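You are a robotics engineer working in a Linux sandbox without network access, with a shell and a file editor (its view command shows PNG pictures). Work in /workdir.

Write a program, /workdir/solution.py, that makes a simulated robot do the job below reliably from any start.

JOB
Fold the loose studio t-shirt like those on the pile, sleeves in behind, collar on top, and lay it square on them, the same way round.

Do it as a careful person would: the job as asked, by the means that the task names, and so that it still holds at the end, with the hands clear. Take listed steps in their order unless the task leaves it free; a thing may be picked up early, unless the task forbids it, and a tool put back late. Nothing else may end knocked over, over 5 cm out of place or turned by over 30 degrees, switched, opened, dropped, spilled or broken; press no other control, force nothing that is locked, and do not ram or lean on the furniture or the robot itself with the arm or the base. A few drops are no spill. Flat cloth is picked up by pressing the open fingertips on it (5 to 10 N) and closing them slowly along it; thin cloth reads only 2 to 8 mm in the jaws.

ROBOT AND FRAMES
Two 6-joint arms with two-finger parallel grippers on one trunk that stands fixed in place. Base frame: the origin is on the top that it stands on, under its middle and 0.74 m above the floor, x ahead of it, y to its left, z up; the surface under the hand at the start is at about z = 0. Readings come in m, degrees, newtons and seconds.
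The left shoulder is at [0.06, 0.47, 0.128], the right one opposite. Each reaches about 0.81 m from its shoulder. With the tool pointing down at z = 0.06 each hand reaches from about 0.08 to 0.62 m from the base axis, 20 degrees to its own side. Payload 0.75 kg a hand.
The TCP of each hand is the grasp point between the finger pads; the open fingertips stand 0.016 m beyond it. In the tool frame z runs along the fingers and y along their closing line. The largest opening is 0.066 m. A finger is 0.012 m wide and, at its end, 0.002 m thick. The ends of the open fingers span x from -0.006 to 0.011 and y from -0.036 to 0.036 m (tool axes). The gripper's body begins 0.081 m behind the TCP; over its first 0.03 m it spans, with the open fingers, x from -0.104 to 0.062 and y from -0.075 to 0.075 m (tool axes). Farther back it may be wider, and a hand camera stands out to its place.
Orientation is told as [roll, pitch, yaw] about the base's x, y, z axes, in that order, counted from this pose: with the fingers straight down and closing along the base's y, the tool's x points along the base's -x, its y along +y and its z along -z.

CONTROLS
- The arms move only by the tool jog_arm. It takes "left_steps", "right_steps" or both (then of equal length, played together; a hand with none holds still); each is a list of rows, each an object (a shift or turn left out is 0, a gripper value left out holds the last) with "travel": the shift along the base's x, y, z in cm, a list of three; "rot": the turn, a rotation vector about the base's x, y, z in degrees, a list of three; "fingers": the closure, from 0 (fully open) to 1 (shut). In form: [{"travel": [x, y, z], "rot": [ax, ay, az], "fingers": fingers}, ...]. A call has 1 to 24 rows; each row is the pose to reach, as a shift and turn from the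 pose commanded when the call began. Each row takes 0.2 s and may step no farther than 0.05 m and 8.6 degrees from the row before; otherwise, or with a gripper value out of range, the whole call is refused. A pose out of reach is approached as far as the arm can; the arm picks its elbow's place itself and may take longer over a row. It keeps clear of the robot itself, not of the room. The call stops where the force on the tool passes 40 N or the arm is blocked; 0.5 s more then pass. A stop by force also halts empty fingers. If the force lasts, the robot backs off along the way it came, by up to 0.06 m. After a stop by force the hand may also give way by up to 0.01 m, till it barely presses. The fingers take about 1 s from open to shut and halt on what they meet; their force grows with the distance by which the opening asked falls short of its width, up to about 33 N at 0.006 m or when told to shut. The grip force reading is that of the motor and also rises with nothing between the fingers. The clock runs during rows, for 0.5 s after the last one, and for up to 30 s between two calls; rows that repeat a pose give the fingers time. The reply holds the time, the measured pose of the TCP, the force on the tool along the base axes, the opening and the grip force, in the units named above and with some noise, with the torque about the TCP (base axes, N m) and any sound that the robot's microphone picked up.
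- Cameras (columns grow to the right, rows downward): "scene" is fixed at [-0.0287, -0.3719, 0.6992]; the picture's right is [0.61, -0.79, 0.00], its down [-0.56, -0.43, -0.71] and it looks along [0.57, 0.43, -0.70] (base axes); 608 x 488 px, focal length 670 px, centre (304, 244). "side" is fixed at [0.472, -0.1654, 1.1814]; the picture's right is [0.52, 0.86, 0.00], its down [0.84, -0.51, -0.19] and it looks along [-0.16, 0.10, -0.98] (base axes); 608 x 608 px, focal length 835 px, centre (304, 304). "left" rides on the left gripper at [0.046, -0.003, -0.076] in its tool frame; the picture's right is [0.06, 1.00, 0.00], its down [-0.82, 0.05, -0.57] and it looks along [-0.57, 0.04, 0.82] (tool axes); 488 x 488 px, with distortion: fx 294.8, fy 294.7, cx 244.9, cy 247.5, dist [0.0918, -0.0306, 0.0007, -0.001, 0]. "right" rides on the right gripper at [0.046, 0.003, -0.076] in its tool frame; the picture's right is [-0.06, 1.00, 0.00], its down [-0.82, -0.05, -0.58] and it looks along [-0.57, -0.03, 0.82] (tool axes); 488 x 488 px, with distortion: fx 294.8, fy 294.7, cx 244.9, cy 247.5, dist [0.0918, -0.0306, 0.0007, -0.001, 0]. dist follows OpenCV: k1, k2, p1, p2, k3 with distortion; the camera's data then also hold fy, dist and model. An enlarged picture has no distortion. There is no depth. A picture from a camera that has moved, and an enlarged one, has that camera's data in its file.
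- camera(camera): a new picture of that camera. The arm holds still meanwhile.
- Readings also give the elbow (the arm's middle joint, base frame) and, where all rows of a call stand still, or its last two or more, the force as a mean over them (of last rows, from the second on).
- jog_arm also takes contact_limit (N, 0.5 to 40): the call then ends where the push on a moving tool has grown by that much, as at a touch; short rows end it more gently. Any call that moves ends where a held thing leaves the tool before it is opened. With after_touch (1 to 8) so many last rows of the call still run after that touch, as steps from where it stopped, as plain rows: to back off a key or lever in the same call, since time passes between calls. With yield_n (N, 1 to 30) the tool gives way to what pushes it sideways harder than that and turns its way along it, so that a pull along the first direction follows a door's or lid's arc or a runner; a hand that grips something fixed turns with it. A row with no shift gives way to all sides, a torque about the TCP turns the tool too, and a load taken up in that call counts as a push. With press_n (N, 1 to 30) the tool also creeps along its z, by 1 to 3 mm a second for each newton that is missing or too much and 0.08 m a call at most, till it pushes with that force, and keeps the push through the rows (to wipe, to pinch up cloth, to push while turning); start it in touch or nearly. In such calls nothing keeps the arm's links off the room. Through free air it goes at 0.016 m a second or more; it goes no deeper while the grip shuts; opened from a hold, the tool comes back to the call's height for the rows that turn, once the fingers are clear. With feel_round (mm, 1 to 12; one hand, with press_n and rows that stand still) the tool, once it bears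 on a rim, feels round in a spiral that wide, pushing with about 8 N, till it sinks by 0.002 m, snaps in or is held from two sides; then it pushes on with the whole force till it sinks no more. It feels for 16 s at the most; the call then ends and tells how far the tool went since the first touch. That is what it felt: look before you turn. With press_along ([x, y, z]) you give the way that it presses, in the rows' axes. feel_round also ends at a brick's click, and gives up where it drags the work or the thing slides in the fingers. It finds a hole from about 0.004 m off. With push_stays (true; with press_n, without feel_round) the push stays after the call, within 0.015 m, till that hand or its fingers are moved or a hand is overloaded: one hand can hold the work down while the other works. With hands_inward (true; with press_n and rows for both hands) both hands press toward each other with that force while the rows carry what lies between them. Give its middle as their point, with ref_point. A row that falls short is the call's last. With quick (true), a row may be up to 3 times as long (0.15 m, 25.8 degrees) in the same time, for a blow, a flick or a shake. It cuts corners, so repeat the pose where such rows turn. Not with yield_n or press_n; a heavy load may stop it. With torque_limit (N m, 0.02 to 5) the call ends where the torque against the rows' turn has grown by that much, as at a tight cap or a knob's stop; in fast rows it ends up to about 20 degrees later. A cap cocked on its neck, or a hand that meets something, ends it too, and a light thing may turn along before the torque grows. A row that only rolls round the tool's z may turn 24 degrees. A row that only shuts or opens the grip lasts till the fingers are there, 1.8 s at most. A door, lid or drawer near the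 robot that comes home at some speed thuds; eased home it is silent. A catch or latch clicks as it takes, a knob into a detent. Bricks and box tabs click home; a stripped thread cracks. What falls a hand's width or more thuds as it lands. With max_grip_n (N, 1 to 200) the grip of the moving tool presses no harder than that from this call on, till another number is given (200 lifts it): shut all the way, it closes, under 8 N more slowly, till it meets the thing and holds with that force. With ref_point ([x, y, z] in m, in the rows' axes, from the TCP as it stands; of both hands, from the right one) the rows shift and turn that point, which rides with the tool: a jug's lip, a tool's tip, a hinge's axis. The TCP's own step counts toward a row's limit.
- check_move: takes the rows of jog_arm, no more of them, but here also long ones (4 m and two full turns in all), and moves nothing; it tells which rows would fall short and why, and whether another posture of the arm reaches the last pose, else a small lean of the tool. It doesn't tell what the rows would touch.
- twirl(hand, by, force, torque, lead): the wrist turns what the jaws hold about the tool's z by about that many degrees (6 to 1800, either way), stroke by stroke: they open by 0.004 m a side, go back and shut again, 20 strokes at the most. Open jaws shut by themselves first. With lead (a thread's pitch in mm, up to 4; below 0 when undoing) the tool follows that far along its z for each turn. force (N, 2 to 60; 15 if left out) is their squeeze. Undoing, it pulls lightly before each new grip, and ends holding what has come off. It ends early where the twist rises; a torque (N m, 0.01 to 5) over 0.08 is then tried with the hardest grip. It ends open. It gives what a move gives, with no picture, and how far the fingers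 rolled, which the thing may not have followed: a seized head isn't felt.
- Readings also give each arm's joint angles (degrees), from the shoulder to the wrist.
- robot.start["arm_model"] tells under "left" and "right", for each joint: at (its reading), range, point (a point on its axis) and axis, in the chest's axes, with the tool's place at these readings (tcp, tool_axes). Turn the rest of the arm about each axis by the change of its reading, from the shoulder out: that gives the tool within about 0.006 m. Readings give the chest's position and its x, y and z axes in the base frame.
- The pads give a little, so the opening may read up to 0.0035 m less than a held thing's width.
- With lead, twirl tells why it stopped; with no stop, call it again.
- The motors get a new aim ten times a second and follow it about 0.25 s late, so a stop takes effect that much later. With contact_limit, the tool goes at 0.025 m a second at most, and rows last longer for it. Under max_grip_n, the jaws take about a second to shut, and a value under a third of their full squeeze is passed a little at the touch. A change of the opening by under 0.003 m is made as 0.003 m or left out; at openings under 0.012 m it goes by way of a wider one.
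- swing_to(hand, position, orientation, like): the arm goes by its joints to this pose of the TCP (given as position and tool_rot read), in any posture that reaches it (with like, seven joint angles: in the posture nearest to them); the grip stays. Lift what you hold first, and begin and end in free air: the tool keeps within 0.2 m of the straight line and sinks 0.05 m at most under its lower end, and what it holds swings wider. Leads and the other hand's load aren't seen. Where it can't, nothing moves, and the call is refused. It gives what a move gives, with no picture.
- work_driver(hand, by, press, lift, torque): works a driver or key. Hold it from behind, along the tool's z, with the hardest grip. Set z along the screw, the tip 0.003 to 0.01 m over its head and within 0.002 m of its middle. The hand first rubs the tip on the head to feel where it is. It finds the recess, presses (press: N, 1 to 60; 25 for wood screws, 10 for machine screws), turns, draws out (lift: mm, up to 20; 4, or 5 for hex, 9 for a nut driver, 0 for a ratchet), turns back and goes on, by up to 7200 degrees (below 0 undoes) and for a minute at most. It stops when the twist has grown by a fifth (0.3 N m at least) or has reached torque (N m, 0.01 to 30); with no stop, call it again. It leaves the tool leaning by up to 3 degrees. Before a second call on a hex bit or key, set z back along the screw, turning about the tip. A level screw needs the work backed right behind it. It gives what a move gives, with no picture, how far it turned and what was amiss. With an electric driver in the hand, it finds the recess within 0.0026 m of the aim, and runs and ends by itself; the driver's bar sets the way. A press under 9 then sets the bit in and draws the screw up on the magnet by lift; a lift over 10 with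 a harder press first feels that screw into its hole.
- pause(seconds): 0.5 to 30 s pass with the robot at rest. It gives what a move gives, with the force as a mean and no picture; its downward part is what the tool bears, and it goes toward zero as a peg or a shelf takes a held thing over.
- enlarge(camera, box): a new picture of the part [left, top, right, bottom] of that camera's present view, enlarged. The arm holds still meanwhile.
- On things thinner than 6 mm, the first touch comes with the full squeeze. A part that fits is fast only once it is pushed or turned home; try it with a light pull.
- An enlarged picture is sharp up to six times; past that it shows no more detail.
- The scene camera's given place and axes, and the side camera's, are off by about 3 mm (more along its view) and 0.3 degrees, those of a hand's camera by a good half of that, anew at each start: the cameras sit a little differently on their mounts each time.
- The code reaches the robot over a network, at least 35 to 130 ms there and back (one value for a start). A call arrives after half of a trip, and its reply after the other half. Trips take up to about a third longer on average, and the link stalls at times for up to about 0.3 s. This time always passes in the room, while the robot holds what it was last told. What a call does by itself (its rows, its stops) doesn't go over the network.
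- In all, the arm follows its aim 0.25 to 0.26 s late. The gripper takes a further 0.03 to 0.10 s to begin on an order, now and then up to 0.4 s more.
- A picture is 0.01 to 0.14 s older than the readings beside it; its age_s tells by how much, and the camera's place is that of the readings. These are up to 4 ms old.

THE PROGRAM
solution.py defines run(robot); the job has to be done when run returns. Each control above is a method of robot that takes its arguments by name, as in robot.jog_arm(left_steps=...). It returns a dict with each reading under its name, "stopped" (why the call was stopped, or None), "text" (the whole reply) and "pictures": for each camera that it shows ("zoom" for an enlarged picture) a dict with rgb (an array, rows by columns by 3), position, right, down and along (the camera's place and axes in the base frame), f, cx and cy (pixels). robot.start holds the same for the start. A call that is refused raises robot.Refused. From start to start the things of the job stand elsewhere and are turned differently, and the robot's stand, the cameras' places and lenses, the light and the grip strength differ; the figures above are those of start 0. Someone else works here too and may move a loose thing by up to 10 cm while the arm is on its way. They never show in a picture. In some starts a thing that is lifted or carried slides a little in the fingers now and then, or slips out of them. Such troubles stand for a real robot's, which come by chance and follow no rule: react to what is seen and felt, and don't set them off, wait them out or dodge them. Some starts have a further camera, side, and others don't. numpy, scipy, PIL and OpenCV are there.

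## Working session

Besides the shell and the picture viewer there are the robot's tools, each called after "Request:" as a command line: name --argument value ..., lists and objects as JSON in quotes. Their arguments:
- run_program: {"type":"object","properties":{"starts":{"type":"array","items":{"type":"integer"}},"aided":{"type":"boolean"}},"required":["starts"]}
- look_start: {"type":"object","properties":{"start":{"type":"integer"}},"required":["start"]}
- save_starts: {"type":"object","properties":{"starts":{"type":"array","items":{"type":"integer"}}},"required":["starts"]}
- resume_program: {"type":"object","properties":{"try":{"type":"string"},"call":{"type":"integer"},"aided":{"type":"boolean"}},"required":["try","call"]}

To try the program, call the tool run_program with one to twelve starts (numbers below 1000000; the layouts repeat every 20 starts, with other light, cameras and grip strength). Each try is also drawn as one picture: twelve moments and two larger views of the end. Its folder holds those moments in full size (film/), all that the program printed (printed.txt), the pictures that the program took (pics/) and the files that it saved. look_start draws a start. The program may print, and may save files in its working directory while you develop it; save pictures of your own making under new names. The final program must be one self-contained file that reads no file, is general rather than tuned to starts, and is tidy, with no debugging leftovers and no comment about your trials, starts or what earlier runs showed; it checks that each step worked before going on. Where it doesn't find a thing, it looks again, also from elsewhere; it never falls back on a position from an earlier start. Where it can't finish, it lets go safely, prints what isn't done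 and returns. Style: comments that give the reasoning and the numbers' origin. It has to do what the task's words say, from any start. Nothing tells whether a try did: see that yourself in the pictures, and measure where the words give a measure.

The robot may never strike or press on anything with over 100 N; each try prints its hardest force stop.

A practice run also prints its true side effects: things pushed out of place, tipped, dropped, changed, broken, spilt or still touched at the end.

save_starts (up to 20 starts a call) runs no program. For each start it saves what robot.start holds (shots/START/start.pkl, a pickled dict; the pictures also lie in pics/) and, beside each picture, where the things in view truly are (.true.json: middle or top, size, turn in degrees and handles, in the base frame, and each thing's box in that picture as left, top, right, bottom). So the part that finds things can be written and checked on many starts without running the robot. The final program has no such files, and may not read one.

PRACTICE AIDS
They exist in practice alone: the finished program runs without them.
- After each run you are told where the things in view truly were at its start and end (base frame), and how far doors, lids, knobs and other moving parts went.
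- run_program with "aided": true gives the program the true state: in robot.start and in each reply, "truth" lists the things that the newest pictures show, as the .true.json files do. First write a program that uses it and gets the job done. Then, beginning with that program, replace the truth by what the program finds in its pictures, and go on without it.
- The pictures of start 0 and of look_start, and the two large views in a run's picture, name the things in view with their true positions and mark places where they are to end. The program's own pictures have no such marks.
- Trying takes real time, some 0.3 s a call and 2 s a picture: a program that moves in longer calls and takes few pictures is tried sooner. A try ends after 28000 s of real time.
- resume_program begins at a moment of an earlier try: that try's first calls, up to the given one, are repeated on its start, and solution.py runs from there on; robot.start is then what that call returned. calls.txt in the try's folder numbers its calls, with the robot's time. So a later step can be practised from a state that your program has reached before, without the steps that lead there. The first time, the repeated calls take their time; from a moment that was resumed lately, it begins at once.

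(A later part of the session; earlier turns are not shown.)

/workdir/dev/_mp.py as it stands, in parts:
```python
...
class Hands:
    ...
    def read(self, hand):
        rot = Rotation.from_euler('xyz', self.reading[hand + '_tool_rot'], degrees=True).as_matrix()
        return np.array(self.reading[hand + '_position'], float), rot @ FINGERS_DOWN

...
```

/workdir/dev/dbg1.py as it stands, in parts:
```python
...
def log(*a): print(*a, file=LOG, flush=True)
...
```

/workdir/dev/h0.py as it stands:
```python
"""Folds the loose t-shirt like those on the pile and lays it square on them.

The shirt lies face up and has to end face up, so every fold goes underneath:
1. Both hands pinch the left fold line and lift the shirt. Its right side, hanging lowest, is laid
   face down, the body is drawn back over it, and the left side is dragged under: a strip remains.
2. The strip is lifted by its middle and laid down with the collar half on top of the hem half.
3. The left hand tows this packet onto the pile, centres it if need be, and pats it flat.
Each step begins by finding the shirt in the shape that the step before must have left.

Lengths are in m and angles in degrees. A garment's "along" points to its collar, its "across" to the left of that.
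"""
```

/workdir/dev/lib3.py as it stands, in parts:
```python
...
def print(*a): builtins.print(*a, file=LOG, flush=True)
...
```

View /workdir/view/m.png

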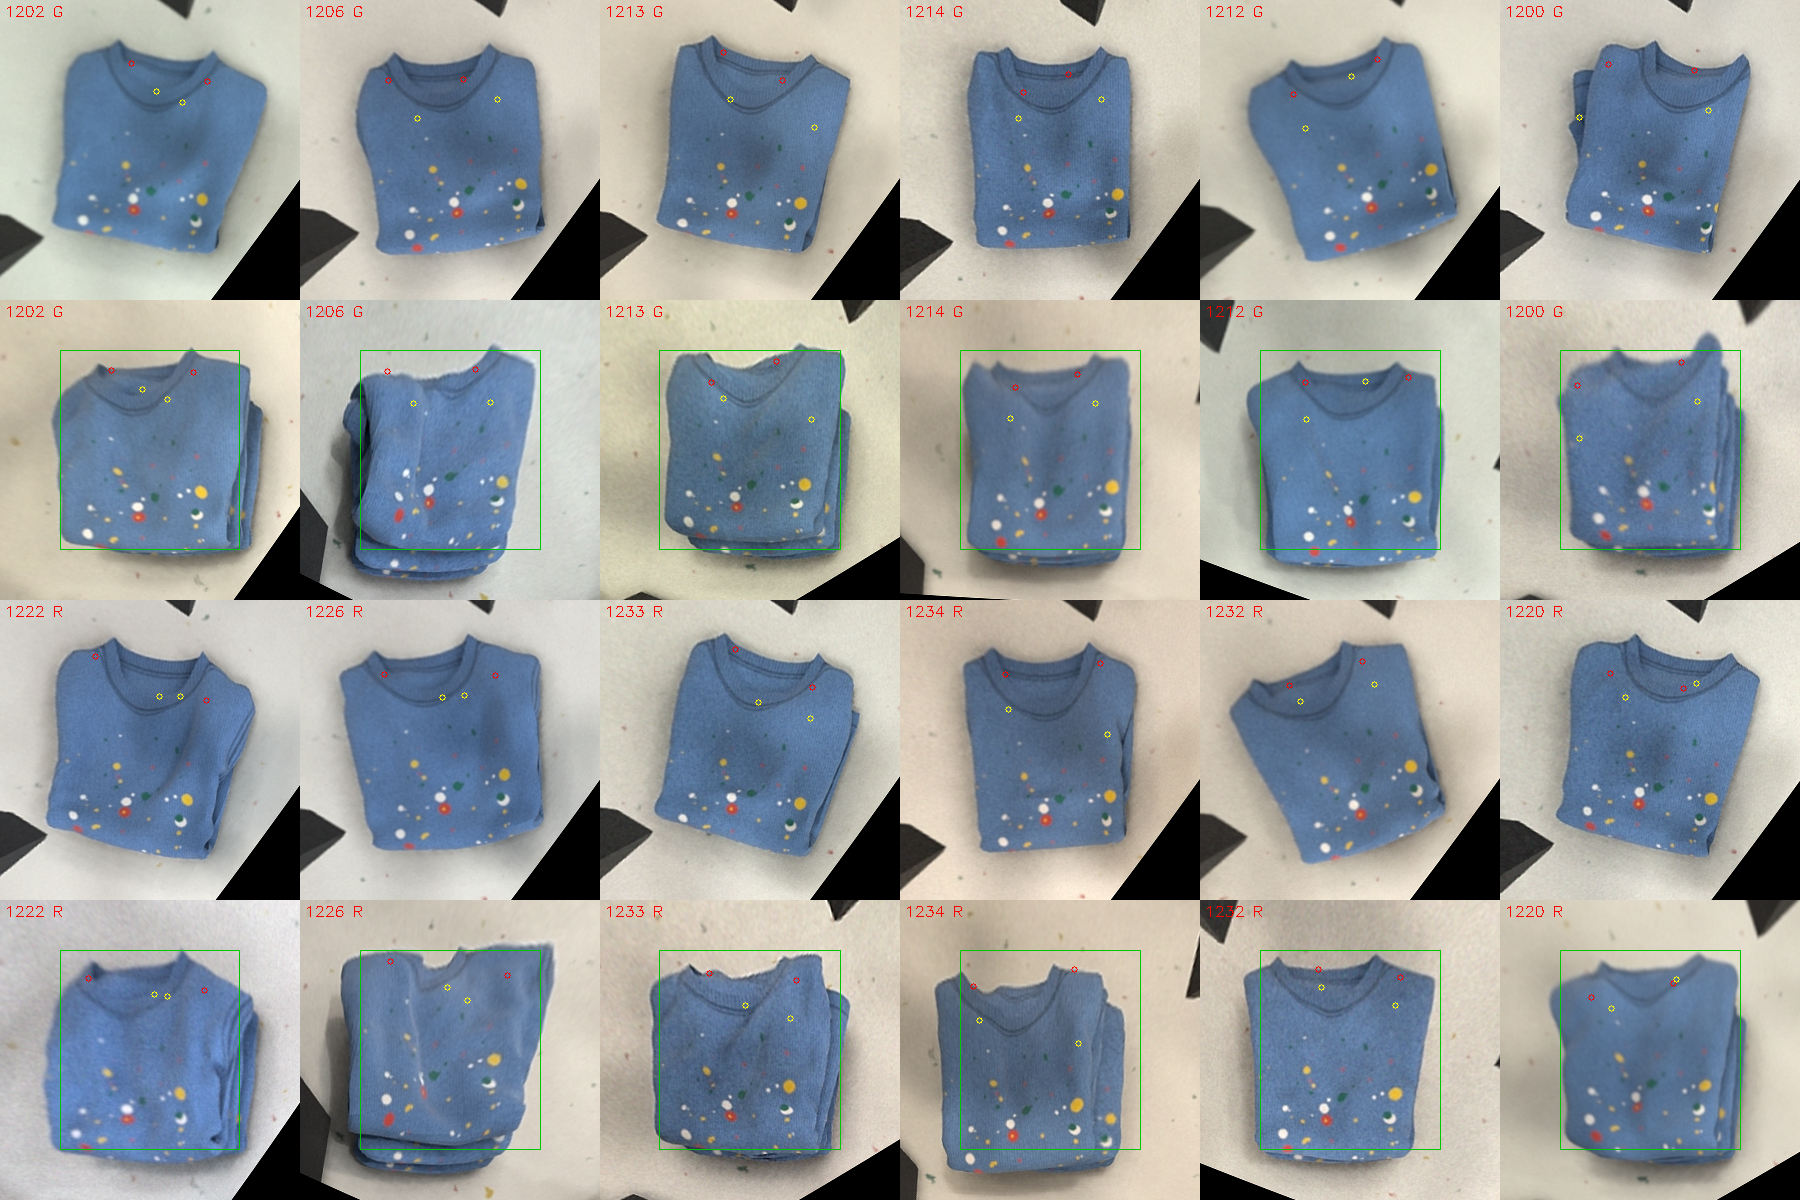

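```bash
cd /workdir/dev; awk '/^pinch/{n++} n>=1 && !/^S /{print} /^S /{exit}' /workdir/runs/032_start1202/log.txt | cut -c1-200 | head -14; python3 - <<'EOF'
import re,glob,numpy as np
np.set_printoptions(precision=2,suppress=True,linewidth=200)
ints=lambda s:np.array(re.findall(r'-?\d+',s),float)
rows=[]
for run,n in (('026',9),('027',9),('028',9),('031',7),('032',9)):
  for f in sorted(glob.glob(f'/workdir/runs/{run}_start*/log.txt')):
    L=open(f).read().split('\n'); st=int(f.split('start')[1].split('/')[0])
    iS=[i for i,l in enumerate(L) if l.startswith('S ')][0]
    s=ints(L[iS+1].split('own')[1]); ip=[i for i,l in enumerate(L[:iS]) if l.startswith('pinch')][-1]
    pw=[float(x)*1000 for x in L[ip].split()[1:]]; tips=ints(L[ip+1])
    sh=[l for l in L[:ip] if l.startswith('shirt')][-1]; o=ints(sh.split('own')[1].split('neck')[0]); nk=ints(sh.split('neck')[1].split(']')[0]); xy=ints(sh.split('(')[1].split(')')[0]); hd=float(sh.split(')')[1].split()[0])
    bias=np.array(re.findall(r'-?\d+\.\d*',sh.split('neck')[1]),float)
    T=[l for l in L[ip:iS] if l.startswith('t=')]; e=[ints(x) for x in re.findall(r'err=\[([^\]]*)\]',T[2])]; w=[float(x)*1000 for x in re.findall(r'w=([\d.]+)',T[2])]
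    tt=[float(l[2:].split()[0]) for l in T]
    g=[l for l in L[:ip] if l.startswith('grip')][-2:]; sl=np.hstack([ints(x.split(']')[1]) for x in g])
    rows.append([s[5]-s[9]-2*(n-9),int(L[iS].split()[2])+(n-9),*pw,*tips,nk[1],*xy,hd,*e[0][1:],*e[1][1:],w[1],tt[1]-tt[0],tt[2]-tt[1],tt[3]-tt[2],*sl,*bias[6:]])
A=np.array(rows); names='Rt SW pwL pwR Lx Ly Lz Rx Ry Rz neckerr x y hd eLy eLz eRy eRz wR tlift tout tback slL leanL slR leanR b1 b2 b3 b4 b5 b6'.split()
for k in (0,1): print(names[k],'sd %.1f'%A[:,k].std(),{n:round(float(np.corrcoef(A[:,i],A[:,k])[0,1]),2) for i,n in enumerate(names) if i!=k and A[:,i].std()>0})
print(dict(zip(names,A.std(0).round(1).tolist())))
EOF
```

```text
pinch 0.0035 0.0042
   tips [-2 -1  2] [1 0 6]
t=29.8 left [116 -26  42] err=[ 0  2 -4] w=0.0035 q=[79. 36. 70. 12. 78. 74.] right [460 -51  42] err=[ 0  0 10] w=0.0042 q=[49. 48. 46. -6. 81. 56.]
t=32.5 left [148  20 350] err=[ 2 -2 -7] w=0.0035 q=[ 77.  14.  47.   4. 100.  80.] right [497  20 350] err=[ -4  -1 -18] w=0.004 q=[ 52.  26.  50. -10.  48.  60.]
t=36.8 left [ 148 -222  125] err=[1 1 9] w=0.0035 q=[82. 45. 45.  2. 48. 83.] right [ 497 -210  137] err=[0 0 3] w=0.0037 q=[33. 27. 66. -3. 82. 36.]
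t=39.7 left [148 -33  26] err=[-2  1 -2] w=0.0035 q=[79. 26. 92.  4. 45. 78.] right [497 -43  40] err=[-3 -2 -2] w=0.0037 q=[47. 47. 51. -5. 68. 51.]
t=40.8 left [148  -2  16] err=[ 0 -1  1] w=0.0035 q=[ 78.  22. 100.   5.  41.  76.] right [497 -18  16] err=[2 4 3] w=0.0037 q=[48. 54. 42. -6. 68. 53.]
t=43.0 left [148  13  47] err=[-2 -1  1] w=0.0306 q=[ 78.  16. 103.   5.  44.  76.] right [497   5  47] err=[5 3 5] w=0.0297 q=[50. 54. 37. -6. 69. 54.]
t=44.0 left [148  25 112] err=[0 1 2] w=0.0306 q=[77.  9. 99.  5. 55. 76.] right [497  10 112] err=[ 5  2 -1] w=0.0297 q=[50. 48. 38. -6. 69. 55.]
t=46.5 left [320 240 220] err=[-4 -2 -1] w=0.066 q=[42. -2. 91.  2. 91. -3.] right [ 250 -197  349] err=[-3 -3  3] w=0.0658 q=[ 55.  -7.  71.   2. 106.   3.]
agree 1.00 [('right', 1.0)]
Rt sd 12.0 {'SW': -0.57, 'pwL': 0.27, 'pwR': 0.07, 'Lx': 0.15, 'Ly': -0.16, 'Lz': 0.12, 'Rx': 0.34, 'Ry': 0.28, 'Rz': 0.34, 'neckerr': -0.09, 'x': 0.35, 'y': -0.01, 'hd': 0.52, 'eLy': 0.21, 'eLz': -0.16, 'eRy': 0.04, 'eRz': 0.33, 'wR': 0.02, 'tlift': 0.08, 'tout': 0.13, 'tback': 0.03, 'slL': 0.04, 'leanL': 0.31, 'slR': 0.1, 'leanR': 0.33, 'b1': -0.18, 'b2': -0.15, 'b3': -0.17, 'b4': 0.21, 'b5': -0.13, 'b6': 0.26}
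SW sd 5.3 {'Rt': -0.57, 'pwL': -0.02, 'pwR': 0.1, 'Lx': -0.26, 'Ly': 0.18, 'Lz': -0.21, 'Rx': -0.33, 'Ry': -0.15, 'Rz': -0.52, 'neckerr': -0.2, 'x': -0.55, 'y': 0.02, 'hd': -0.53, 'eLy': 0.05, 'eLz': 0.33, 'eRy': 0.04, 'eRz': -0.33, 'wR': 0.01, 'tlift': -0.02, 'tout': -0.23, 'tback': -0.02, 'slL': -0.09, 'leanL': -0.32, 'slR': -0.29, 'leanR': -0.5, 'b1': 0.22, 'b2': 0.31, 'b3': 0.13, 'b4': -0.31, 'b5': 0.11, 'b6': 0.02}
{'Rt': 12.0, 'SW': 5.3, 'pwL': 0.5, 'pwR': 0.3, 'Lx': 1.5, 'Ly': 1.1, 'Lz': 3.1, 'Rx': 1.7, 'Ry': 1.6, 'Rz': 4.5, 'neckerr': 2.8, 'x': 44.0, 'y': 19.6, 'hd': 4.6, 'eLy': 2.0, 'eLz': 3.7, 'eRy': 1.3, 'eRz': 2.1, 'wR': 0.3, 'tlift': 0.1, 'tout': 0.2, 'tback': 0.1, 'slL': 3.5, 'leanL': 8.2, 'slR': 9.9, 'leanR': 8.7, 'b1': 0.7, 'b2': 0.5, 'b3': 0.4, 'b4': 2.2, 'b5': 0.8, 'b6': 2.3}
```

```bash
cd /workdir/dev; ls -la; cat mk.sh; wc -l h0.py m1.py p1.py j1.py j2.py final_030.py; cat x1.py
```

```text
total 628
drwxr-xr-x 2 agent agent  4096 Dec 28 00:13 .
drwxr-xr-x 9 agent agent  4096 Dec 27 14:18 ..
-rw-r--r-- 1 agent agent 27168 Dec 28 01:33 _mp.py
-rw-r--r-- 1 agent agent  1289 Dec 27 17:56 a1.py
-rw-r--r-- 1 agent agent  1542 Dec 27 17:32 cmp.py
-rw-r--r-- 1 agent agent  1605 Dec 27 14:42 common.py
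-rw-r--r-- 1 agent agent  2495 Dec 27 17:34 dbg.py
-rw-r--r-- 1 agent agent  4505 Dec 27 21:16 dbg1.py
-rw-r--r-- 1 agent agent  1445 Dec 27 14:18 e1.py
-rw-r--r-- 1 agent agent  1710 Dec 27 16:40 e10.py
-rw-r--r-- 1 agent agent  3125 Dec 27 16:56 e11.py
-rw-r--r-- 1 agent agent  3052 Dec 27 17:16 e12.py
-rw-r--r-- 1 agent agent  2826 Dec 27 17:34 e13.py
-rw-r--r-- 1 agent agent  1066 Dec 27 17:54 e14.py
-rw-r--r-- 1 agent agent   477 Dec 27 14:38 e2.py
-rw-r--r-- 1 agent agent  1836 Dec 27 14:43 e3.py
-rw-r--r-- 1 agent agent  1679 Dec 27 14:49 e4.py
-rw-r--r-- 1 agent agent  1007 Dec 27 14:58 e5.py
-rw-r--r-- 1 agent agent  2022 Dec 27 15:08 e6.py
-rw-r--r-- 1 agent agent  3938 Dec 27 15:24 e7.py
-rw-r--r-- 1 agent agent  2017 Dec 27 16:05 e8.py
-rw-r--r-- 1 agent agent  1677 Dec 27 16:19 e9.py
-rw-r--r-- 1 agent agent   688 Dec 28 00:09 ends.txt
-rw-r--r-- 1 agent agent  1865 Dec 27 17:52 fake.py
-rw-r--r-- 1 agent agent  4225 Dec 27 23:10 fake2.py
-rw-r--r-- 1 agent agent  1203 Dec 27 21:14 fe.py
-rw-r--r-- 1 agent agent 48517 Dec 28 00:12 final_030.py
-rw-r--r-- 1 agent agent  1458 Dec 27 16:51 fit.py
-rw-r--r-- 1 agent agent  2281 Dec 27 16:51 fit2.py
-rw-r--r-- 1 agent agent   999 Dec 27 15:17 grid.py
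-rw-r--r-- 1 agent agent   750 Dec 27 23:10 h0.py
-rw-r--r-- 1 agent agent  1616 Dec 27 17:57 h1.py
-rw-r--r-- 1 agent agent  2214 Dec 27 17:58 h2.py
-rw-r--r-- 1 agent agent  1905 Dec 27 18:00 h3.py
-rw-r--r-- 1 agent agent   900 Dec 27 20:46 hc.py
-rw-r--r-- 1 agent agent  1004 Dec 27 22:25 hf.py
-rw-r--r-- 1 agent agent  1285 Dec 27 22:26 hf2.py
-rw-r--r-- 1 agent agent  1248 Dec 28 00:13 hm.py
-rw-r--r-- 1 agent agent 20599 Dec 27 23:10 j1.py
-rw-r--r-- 1 agent agent 12084 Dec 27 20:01 j1_022.py
-rw-r--r-- 1 agent agent 12318 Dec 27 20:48 j1_024.py
-rw-r--r-- 1 agent agent 13433 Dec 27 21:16 j1_025.py
-rw-r--r-- 1 agent agent 16881 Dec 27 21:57 j1_026.py
-rw-r--r-- 1 agent agent 17293 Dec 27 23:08 j1_028.py
-rw-r--r-- 1 agent agent 20599 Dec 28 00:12 j1_030.py
-rw-r--r-- 1 agent agent 20923 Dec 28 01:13 j2.py
-rw-r--r-- 1 agent agent   992 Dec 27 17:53 jp.py
-rw-r--r-- 1 agent agent  3531 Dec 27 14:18 lib0.py
-rw-r--r-- 1 agent agent  3107 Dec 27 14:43 lib1.py
-rw-r--r-- 1 agent agent  4892 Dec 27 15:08 lib2.py
-rw-r--r-- 1 agent agent  2350 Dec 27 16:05 lib3.py
-rw-r--r-- 1 agent agent  2587 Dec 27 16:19 lib4.py
-rw-r--r-- 1 agent agent  1922 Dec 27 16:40 lib5.py
-rw-r--r-- 1 agent agent 10515 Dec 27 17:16 m0.py
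-rw-r--r-- 1 agent agent 13997 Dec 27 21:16 m1.py
-rw-r--r-- 1 agent agent 14050 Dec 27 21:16 m1_025.py
-rw-r--r-- 1 agent agent 13997 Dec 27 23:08 m1_028.py
-rwxr-xr-x 1 agent agent   125 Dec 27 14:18 mk.sh
-rw-r--r-- 1 agent agent  1108 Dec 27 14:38 mont.py
-rw-r--r-- 1 agent agent   469 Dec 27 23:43 off.py
-rw-r--r-- 1 agent agent  3595 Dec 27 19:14 ov.py
-rw-r--r-- 1 agent agent  3129 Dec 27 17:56 p0.py
-rw-r--r-- 1 agent agent 13171 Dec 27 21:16 p1.py
-rw-r--r-- 1 agent agent 12906 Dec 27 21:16 p1_025.py
-rw-r--r-- 1 agent agent 13171 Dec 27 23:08 p1_028.py
-rw-r--r-- 1 agent agent  1519 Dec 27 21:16 pe.py
-rw-r--r-- 1 agent agent   660 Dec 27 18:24 pics.py
-rw-r--r-- 1 agent agent   715 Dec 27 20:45 pn.py
-rw-r--r-- 1 agent agent  1093 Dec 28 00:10 seq.py
-rw-r--r-- 1 agent agent  1776 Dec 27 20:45 st.py
-rw-r--r-- 1 agent agent   678 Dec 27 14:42 t1.py
-rw-r--r-- 1 agent agent  1616 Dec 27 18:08 t2.py
-rw-r--r-- 1 agent agent  1764 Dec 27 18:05 t3.py
-rw-r--r-- 1 agent agent  1067 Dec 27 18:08 t4.py
-rw-r--r-- 1 agent agent  1873 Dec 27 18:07 t5.py
-rw-r--r-- 1 agent agent   899 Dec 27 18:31 t6.py
-rw-r--r-- 1 agent agent   624 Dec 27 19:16 t7.py
-rw-r--r-- 1 agent agent  1125 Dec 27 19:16 t8.py
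-rw-r--r-- 1 agent agent   490 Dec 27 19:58 tk.py
-rw-r--r-- 1 agent agent   783 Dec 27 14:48 top.py
-rw-r--r-- 1 agent agent   939 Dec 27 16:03 tops.py
-rw-r--r-- 1 agent agent  3367 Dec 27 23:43 uv.py
-rw-r--r-- 1 agent agent   486 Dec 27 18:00 v1.py
-rw-r--r-- 1 agent agent  4600 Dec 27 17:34 x0.py
-rw-r--r-- 1 agent agent   209 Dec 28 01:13 x1.py
#!/bin/bash
cd /workdir/dev; cat "$@" > /workdir/solution.py; python3 -m py_compile /workdir/solution.py && echo built; date
    11 h0.py
   298 m1.py
   242 p1.py
   365 j1.py
   374 j2.py
   916 final_030.py
  2206 total

X = dict(half=0.195, top=0.215, one=0, step=0.049, rel=0,
         down=[(0.175, 0.185), (0.1, 0.155, 4), (0.02, 0.11, 9), (-0.06, 0.042, 12)])
def vary(k):
    X['rel'] = k // 20 % 2
    say('GR'[X['rel']])
```

```bash
cd /workdir/dev; cat j2.py
```

```text
# ----------------------------------------------------------------- the job

ANY_HEADING = range(-180, 180, 10)
ATTEMPTS = 4

# The folds are laid where both arms reach the whole length of the shirt, well short of the pile.
STRIP_PLACE = np.array([0.335, -0.075, 0.0])
PACKET_PLACE = np.array([0.335, -0.05, 0.0])
# An idle hand waits out of the other one's way and view.
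PARK = {'left': (np.array([0.32, 0.24, 0.22]), tool(-45)), 'right': (np.array([0.3, -0.33, 0.22]), tool(40))}
# Looks at these places cover the part of the top on which the left hand can lay something down.
LEFT_ZONES = [np.array([x, y, 0.0]) for x, y in ((0.28, 0.24), (0.42, 0.24), (0.2, 0.2), (0.35, 0.4))]

# Where the hands pinch the flat shirt, as (along, across): by the hem and by the shoulder, just inside the left
# edge of a strip as wide as the pile. Jaws opened to PIN_GAP gather a pleat thick enough to carry the shirt.
PINS = {'left': (-0.1835, 0.075), 'right': (0.1585, 0.069)}
PIN_GAP = 0.042
# The pins' way down from their highest point, as (across, up) from the strip's middle. In the first OUTWARD rows
# they go to the right, so that the hanging right side lands face down up to its fold line. In the others they come
# back on an arc about that line, which lays the body over it and drags the left side, hanging from the pins, under.
# The shoulder's arc is the higher one, since its sleeve has to trail instead of crumpling.
SWING = {
    'left': [(0.06, 0.297), (-0.034, 0.217), (-0.103, 0.161), (-0.147, 0.125), (-0.115, 0.12),
             (-0.069, 0.084), (-0.033, 0.047), (0.006, 0.032), (0.042, 0.026), (0.073, 0.016)],
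    'right': [(0.06, 0.297), (-0.034, 0.217), (-0.096, 0.167), (-0.135, 0.137), (-0.104, 0.134),
              (-0.065, 0.114), (-0.03, 0.097), (0.003, 0.069), (0.032, 0.04), (0.057, 0.016)]}
OUTWARD = 4

INSET = 0.029      # wide open jaws this far inside an edge have one fingertip just beyond it: they take all layers
GATHER = 0.018     # closing there draws the rest of the packet this far toward the hand
PILE_HALF = np.array([0.0995, 0.09])       # half the flat shirt's length folded once; half the pile's width
TOLERANCE = 0.025                          # of the edges of a neat stack


def edge_at(piece, outline, ahead, side):
    """How far to the left (side 1) or right (-1) of its middle the edge of piece runs, so far ahead."""
    near = (np.abs(outline[:, 0] - ahead) < 0.025) & (np.abs(outline[:, 1] - side * piece.width / 2) < 0.03)
    return np.median(outline[near, 1]) if near.any() else side * piece.width / 2


def shifted(way, shift):
    return {h: (tip + shift, rot) for h, (tip, rot) in way.items()}


class Job:
    def __init__(self, robot):
        self.hands = Hands(robot)
        self.eyes = Eyes(robot, self.hands)
        self.pile = None
        self.fold = None        # the partly folded shirt, as last seen or laid
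        self.span = None        # the widest measure of the folded shirt
        self.taken = {}         # where the hands that are at the cloth took it

    # ---- looking

    def watch(self, hand, target, distance):
        """A view of target from that hand, the other one being parked."""
        way = {**PARK, hand: self.hands.arm[hand].lookout(target, distance)}
        self.hands.move(way, step=0.045, gap=OPEN)
        return self.eyes.look(hand)

    def find_shirt(self):
        """The flat shirt. The fixed cameras place it; until the pile is known its outline also sets them all right."""
        eyes = self.eyes
        for attempt in range(ATTEMPTS):
            left = self.watch('left', STRIP_PLACE + [0.04 * attempt, 0, 0], 0.48)
            fixed = eyes.look(*eyes.fixed)
            known = [self.pile] if self.pile else []
            shirt = eyes.find(FLAT, fixed, ANY_HEADING, known) or eyes.find(FLAT, left, ANY_HEADING, known)
            if shirt is None:
                continue
            right = self.watch('right', shirt.centre, 0.5)
            views = left + right + fixed + eyes.look('left')
            if not known:
                for view in left + right:
                    eyes.aim(view, shirt)
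            shirt, = eyes.fit(views, [shirt], known, cameras=() if known else list(eyes.spread))
            piles = [p for p in [eyes.search(PILE, views, ANY_HEADING, [shirt])] if p]
            if min(eyes.agreement(v, shirt, piles) for v in (left, right, views)) > 0.7:
                return shirt
        raise Trouble('no shirt was found lying flat')

    def find_pile(self, shirt):
        """Look down on the pile; the print lies at the end away from the collar."""
        eyes = self.eyes
        targets = ([self.pile.centre] if self.pile else []) + LEFT_ZONES
        for _ in range(2 * len(LEFT_ZONES)):
            if not targets:
                break
            target = targets.pop(0)
            views = self.watch('left', target + PILE_TOP * UP, 0.38)
            pile = eyes.find(PILE, views, ANY_HEADING, [shirt])
            if pile is None:
                continue
            dots = eyes.printed(views, pile)
            if np.linalg.norm(pile.centre - target) > 0.04:
                targets.insert(0, pile.centre)
            elif dots is not None:
                # The bright dots lie mostly to one side: 25 degrees off the shirt's length.
                quarters = np.round(wrap(heading_of(-dots) - 25 - pile.heading) / 90)
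                pile = Piece(PILE, [*pile.centre[:2], wrap(pile.heading + 90 * quarters), *PILE.size])
                self.pile, = eyes.fit(views, [pile], [shirt])
                if eyes.agreement(views, self.pile, [shirt]) > 0.75:
                    return
        raise Trouble('the pile was not found')

    def find_fold(self, distance):
        """The partly folded shirt and its outline. Finding it in its new shape shows that the fold worked."""
        laid = self.fold
        for attempt in range(ATTEMPTS):
            target = self.fold.centre
            views = self.watch('left' if attempt == 2 else 'right', target, distance)
            piece = self.eyes.find(laid.shape, views, laid.heading + np.arange(-40, 41, 10), [self.pile])
            if piece and self.eyes.agreement(views, piece, [self.pile]) > 0.5:
                self.fold = piece
                if np.linalg.norm(piece.centre - target) < 0.05:
                    return piece, self.eyes.outline(views, piece, [self.pile])
        raise Trouble('the shirt was not found in the shape that the last fold should have left')

    def stack_outline(self):
        """The outline of the pile with the shirt on it, from the pile's middle."""
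        stack = Piece(STACK, self.pile.values)
        for distance in (0.43, 0.36, 0.5):
            views = self.watch('left', stack.at(0, 0, PILE_TOP), distance)
            outline = self.eyes.outline(views, stack, rim=0.15)
            if len(outline) > 30:
                return outline
        raise Trouble('the pile was lost from sight')

    # ---- taking and letting go

    def take(self, grips, gap, least, pieces=()):
        """Pinch the cloth at grips and lift it a little, unless one of the pieces has been moved meanwhile.

        A pinch thinner than least has missed layers. Gives where the fingertips took the cloth.
        """
        hands = self.hands
        hands.move(shifted(grips, 0.075 * UP), step=0.04, gap=gap)
        views = self.eyes.look(*self.eyes.fixed) if pieces else []
        for piece in pieces:
            others = [p for p in (*pieces, self.pile) if p is not piece]
            if self.eyes.agreement(views, piece, others, unseen=1) < 0.45:
                hands.move(shifted(grips, 0.16 * UP))
                raise Again('something was moved')
        self.taken = grips
        if hands.pinch(grips, gap) < least:
            raise Again('the pinch was too thin')
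        self.taken = {h: (np.r_[hands.tip(h)[0][:2], tip[2]], rot) for h, (tip, rot) in grips.items()}
        hands.holding = set(grips)
        hands.move(shifted(self.taken, 0.04 * UP))
        if min(hands.width(h) for h in grips) < 0.7 * least:
            raise Again('layers slipped out of the pinch')
        return {h: tip for h, (tip, _) in self.taken.items()}

    def let_go(self, gap, *ways):
        """Open the hands that are at the cloth and take them away through ways."""
        self.hands.holding = set()
        self.hands.fingers(self.taken, gap)
        self.taken = {}
        for way in ways:
            self.hands.move(way, step=0.04, free=way is ways[-1])

    def put_back(self):
        """Break off: lay down what is still held where it was taken, and lift the hands clear."""
        hands, taken = self.hands, self.taken
        if taken:
            lifted, hands.holding = hands.holding, set()
            if lifted and any(hands.width(h) > EMPTY for h in taken):
                hands.move(shifted(taken, 0.04 * UP), shifted(taken, 0.008 * UP), free=False)
            self.let_go(0.05, shifted({h: hands.tip(h) for h in taken}, 0.12 * UP))

    # ---- the steps

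    def bring_nearer(self, shirt):
        """Draw the flat shirt toward the left arm till that hand can pinch upright. Gives whether it was drawn.

        A slanted pinch at the hem leaves its corner sticking out of the folds.
        """
        hands = self.hands
        # Drawn by the sleeve and the hem on the side that leads, the shirt stays flat.
        tips = {'left': shirt.at(0.095, 0.185, 0.002), 'right': shirt.at(-0.175, 0.12, 0.002)}
        toward = axes(heading_of(hands.arm['left'].shoulder - tips['right']))[0]
        cuff = np.array([shirt.at(0.1, 0.238), shirt.at(0.018, 0.187)])
        draw, pin = 0, shirt.at(*PINS['left'], 0.002)
        for farther in (0.04, 0.055, 0.07):
            heading, lean = hands.arm['left'].grip(pin + draw * toward, shirt.heading)
            upright = heading == shirt.heading and lean <= 0
            if upright or self.pile.distance(cuff + farther * toward).min() < 0.02:
                break
            draw = farther
        if not draw:
            return False
        grips = {h: (tip, tool(*hands.arm[h].grip(tip, shirt.heading))) for h, tip in tips.items()}
        hands.move(shifted(grips, 0.18 * UP), step=0.045)
        self.take(grips, 0.036, 0.0015, [shirt])
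        end = shifted(self.taken, (draw - 0.01) * toward)       # the pinch and the lift make up the rest
        hands.move(shifted(end, 0.04 * UP), shifted(end, 0.006 * UP), free=False)
        self.let_go(0.04, shifted(end, 0.12 * UP))
        hands.move({'right': PARK['right']}, step=0.045)
        return True

    def fold_sides(self, attempt):
        """Fold both sides with their sleeves in behind, leaving a strip at STRIP_PLACE with its collar ahead."""
        hands = self.hands
        shirt = self.find_shirt()
        self.find_pile(shirt)
        if self.bring_nearer(shirt):
            shirt = self.find_shirt()
        slants = {h: hands.arm[h].grip(shirt.at(*PINS[h], 0.002), shirt.heading) for h in HANDS}
        # Jaws that close at a slant are set farther in, so that both fingertips stay on the cloth.
        inward = {h: SIDE[h] * PIN_GAP / 4 * abs(np.sin(np.radians(slants[h][0] - shirt.heading))) for h in HANDS}
        grips = {h: (shirt.at(*PINS[h], 0.002) + inward[h] * shirt.along, tool(*slants[h])) for h in HANDS}
        # The right hand comes in from its own side, clear of the left one.
        hands.move({h: (p + 0.18 * UP - 0.04 * (h == 'right') * shirt.across, r) for h, (p, r) in grips.items()},
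                   step=0.045)
        taken = self.take(grips, PIN_GAP + 0.004 * attempt, 0.0024, [shirt])
        # The hands keep the fold line between them just taut.
        pins = {h: shirt.local(taken[h])[0] + inward[h] - SIDE[h] * 0.002 for h in HANDS}

        def held(places, share=1.0):
            """The hands with their pins at places (across, up), that share of the way from the shirt to the strip."""
            centre = shirt.centre + share * (STRIP_PLACE - shirt.centre)
            along, across = axes((1 - share) * shirt.heading)
            way = {}
            for h, (side, z) in zip(HANDS, places):
                heading, lean = slants[h][0] - share * shirt.heading, slants[h][1]
                rot = tool(heading, lean)
                if h == 'left':     # leaned toward its own shoulder, it reaches the far end of the swing
                    rot = turn(-18 * share * along) @ tool(heading, lean * (1 - share))
                way[h] = (centre + pins[h] * along + side * across + z * UP, rot)
            return way
        # From 0.35 m up the right sleeve, 0.31 m from the pins, hangs free.
        hands.move(*[held([(PINS[h][1] + share * (0.095 - PINS[h][1]), z) for h in HANDS], share)
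                     for share, z in ((0.3, 0.142), (0.6, 0.222), (0.85, 0.292), (1, 0.35))], step=0.04)
        hands.fingers(HANDS, None, None, None)      # the cloth stops swaying
        swing = [held(places) for places in zip(*SWING.values())]
        hands.move(*swing[:OUTWARD])
        hands.move(*swing[OUTWARD:-1])
        hands.move(swing[-1], free=False)
        # Leaving outward draws the pleats open.
        self.let_go(0.03, held([(0.088, 0.047), (0.08, 0.047)]), held([(0.1, 0.112), (0.085, 0.112)]))
        self.fold = Piece(STRIP, [*STRIP_PLACE[:2], 0, *STRIP.size])

    def fold_in_half(self, attempt):
        """Fold the strip's hem half under its collar half, leaving a packet at PACKET_PLACE."""
        hands = self.hands
        strip, outline = self.find_fold(0.48)
        # Each attempt takes the edges at a slightly different place. All layers there read 0.005 m or more.
        shift, inset, least = [(0, 0.021, 0.005), (-0.008, 0.026, 0.0044), (0.008, 0.018, 0.003),
                               (0, 0.024, 0.003)][attempt]
        # The collar half is made as long as the pile, less what the fold's rounding adds.
        ahead = strip.length / 2 - X['half'] + shift
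        # The jaws close along the strip; leaning outward keeps the two hands' bodies apart.
        grips = {h: (strip.at(ahead, edge_at(strip, outline, ahead, SIDE[h]) - SIDE[h] * inset, 0.006),
                     tool(strip.heading - 90 * SIDE[h], 33)) for h in HANDS}
        hands.move({h: (strip.at(ahead, SIDE[h] * 0.19, 0.16), grips[h][1]) for h in HANDS}, step=0.045)
        taken = self.take(grips, 0.06, least, [strip])
        middle = (taken['left'] + taken['right']) / 2 * [1, 1, 0]
        reach = np.linalg.norm(taken['left'] - taken['right']) / 2
        heading = np.clip(self.pile.heading, -10, 20)       # like the pile, as far as both arms can turn it

        def held(ahead, z, roll=0, share=1.0, out=0.003):
            """The hands with the fold so far ahead of the packet's middle and so high, pulling outward by out."""
            yaw = share * (heading - strip.heading)
            along, across = axes(strip.heading + yaw)
            centre = middle + share * (PACKET_PLACE - middle) + ahead * along + z * UP
            return {h: (centre + SIDE[h] * (reach + out) * across, turn(-roll * across) @ turn(yaw * UP) @ grips[h][1])
                    for h in HANDS}
        # Up till both halves just hang free: any higher and the sleeves spread. Then back and down on an arc,
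        # so that the two ends land together and the cloth is laid out taut from them.
        up = [held(0.07, 0.14, share=0.5), held(0.2, X['top'])]
        down = [held(*p) for p in X['down']]
        if X['one']:
            hands.move(*up, *down, step=X['step'], free=False)
        else:
            hands.move(*up)
            hands.move(*down, step=X['step'], free=False)
        # The fingers leave backward, which draws the pleat out into a plain fold.
        self.let_go(0.03, held(-0.11, 0.047, 12), held(-0.11, 0.087, 12, out=0.017), held(-0.11, 0.152, 12, out=0.1))
        self.fold = Piece(PACKET, [*PACKET_PLACE[:2], heading, *PACKET.size])

    def lay_on_pile(self, attempt):
        """Tow the packet by its left edge up onto the pile, which is beyond the right hand's reach."""
        hands = self.hands
        packet, outline = self.find_fold(0.4)
        self.span = np.ptp(outline[:, 1])
        self.find_pile(packet)
        pile = self.pile
        # A towed packet swings in behind the hand, so the pinch lies on the line of the tow through its middle.
        slant = 0.7 * np.clip(wrap(heading_of(pile.centre - packet.centre) - heading_of(pile.across)), -20, 45)
        ahead = 0.002 - (packet.width / 2 - INSET) * np.tan(np.radians(slant))
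        aside = edge_at(packet, outline, ahead, 1) - INSET
        # The slight lean puts the outer fingertip on the top while the inner one is on the packet.
        tip, rot = packet.at(ahead, aside, 0.006), turn(-5 * packet.along) @ tool(packet.heading)
        hands.move({'left': (tip + 0.18 * UP, rot)}, step=0.045)
        self.take({'left': (tip, rot)}, OPEN, 0.005 - 0.0007 * attempt, [packet, pile])
        # The heavier collar end lags by some 2.5 degrees and 0.004 m.
        onward = axes(pile.heading + slant + 2.5)[1]
        end = pile.at(ahead + 0.004, aside - GATHER)

        def held(short, z):
            return {'left': (end - short * onward + z * UP, turn((pile.heading - packet.heading) * UP) @ rot)}
        try:
            # High enough to ride over the pile's edge, low enough for the packet to keep its shape.
            hands.move(held(0.2, 0.075), held(0.13, 0.098), held(0.07, 0.11), held(0.03, 0.11), held(0.005, 0.085),
                       held(0, 0.06), step=0.04, free=False)
        except Again:
            # A packet that slipped out well over the pile is left to the centring.
            if pile.distance(hands.tip('left')[0][None])[0] > -0.04:
                raise
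        if X['rel']:
            hands.holding = set()
            hands.move(held(-0.012, 0.064), held(-0.03, 0.068), step=0.009, gap=OPEN, free=False)
            self.let_go(OPEN, held(-0.045, 0.075), held(-0.045, 0.12))
        else:
            self.let_go(0.05, held(-0.02, 0.07), held(-0.02, 0.12))

    def centre_on_pile(self, attempt):
        """If the packet overhangs one side of the pile by nearly the tolerance, draw it over by its other edge."""
        hands, pile = self.hands, self.pile
        outline = self.stack_outline()
        ahead, farthest = outline[np.abs(outline[:, 1]).argmax()]
        side = -np.sign(farthest)
        # The other edge shows against the top only where it overhangs too; else it follows from the packet's width.
        other = (side * outline[:, 1]).max()
        other = other if other > PILE_HALF[1] + 0.007 else self.span - abs(farthest)
        shift = (abs(farthest) - other) / 2
        if abs(farthest) < PILE_HALF[1] + 0.8 * TOLERANCE or shift < 0.012:
            return
        tip = pile.at(np.clip(ahead / 2, -0.03, 0.03), side * (other - 0.008 - INSET), PILE_TOP + 0.006)
        grip = {'left': (tip, turn(-5 * side * pile.along) @ tool(*hands.arm['left'].grip(tip, pile.heading)))}
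        hands.move(shifted(grip, 0.14 * UP), step=0.045)
        self.take(grip, OPEN, 0.003)
        end = shifted(grip, side * (shift - 0.03) * pile.across)        # the pinch and the lift make up the rest
        hands.move(shifted(end, (0.03 + 0.4 * shift) * UP), shifted(end, 0.013 * UP), free=False)
        end = shifted(end, side * 0.02 * pile.across)
        self.let_go(0.05, shifted(end, 0.023 * UP), shifted(end, 0.08 * UP))

    def smooth(self, attempt):
        """Pat the shirt down to the thickness of those under it with the open fingertips."""
        pile = self.pile
        rot = tool(*self.hands.arm['left'].grip(pile.at(0, 0, PILE_TOP), pile.heading))
        spots = [(0.04, 0.04), (-0.01, 0.04), (-0.06, 0.04), (-0.06, -0.04), (-0.01, -0.04), (0.04, -0.04)]
        ways = [{'left': (pile.at(*spot, PILE_TOP + z), rot)} for spot in spots for z in (0.06, 0.012, 0.012, 0.06)]
        self.hands.move(shifted(ways[0], 0.04 * UP), step=0.045, gap=0.05)
        self.hands.move(*ways, step=0.025)

    def do(self):
        for step in (self.fold_sides, self.fold_in_half, self.lay_on_pile, self.centre_on_pile, self.smooth):
            for attempt in range(ATTEMPTS):
                try:
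                    step(attempt)
                    break
                except Again as reason:
                    if attempt == ATTEMPTS - 1:
                        raise
                    print('Trying again:', reason)
                    self.put_back()
        beyond = (np.abs(self.stack_outline()).max(0) - PILE_HALF).max()
        if beyond > TOLERANCE:
            raise Trouble(f'the stack stands out by {100 * beyond:.1f} cm from where the pile lay')


def run(robot):
    job = Job(robot)
    try:
        job.do()
    except (Trouble, robot.Refused) as trouble:
        print('Not done:', trouble)
        try:
            job.put_back()
        except (Trouble, robot.Refused):
            job.hands.fingers(HANDS, OPEN)
```

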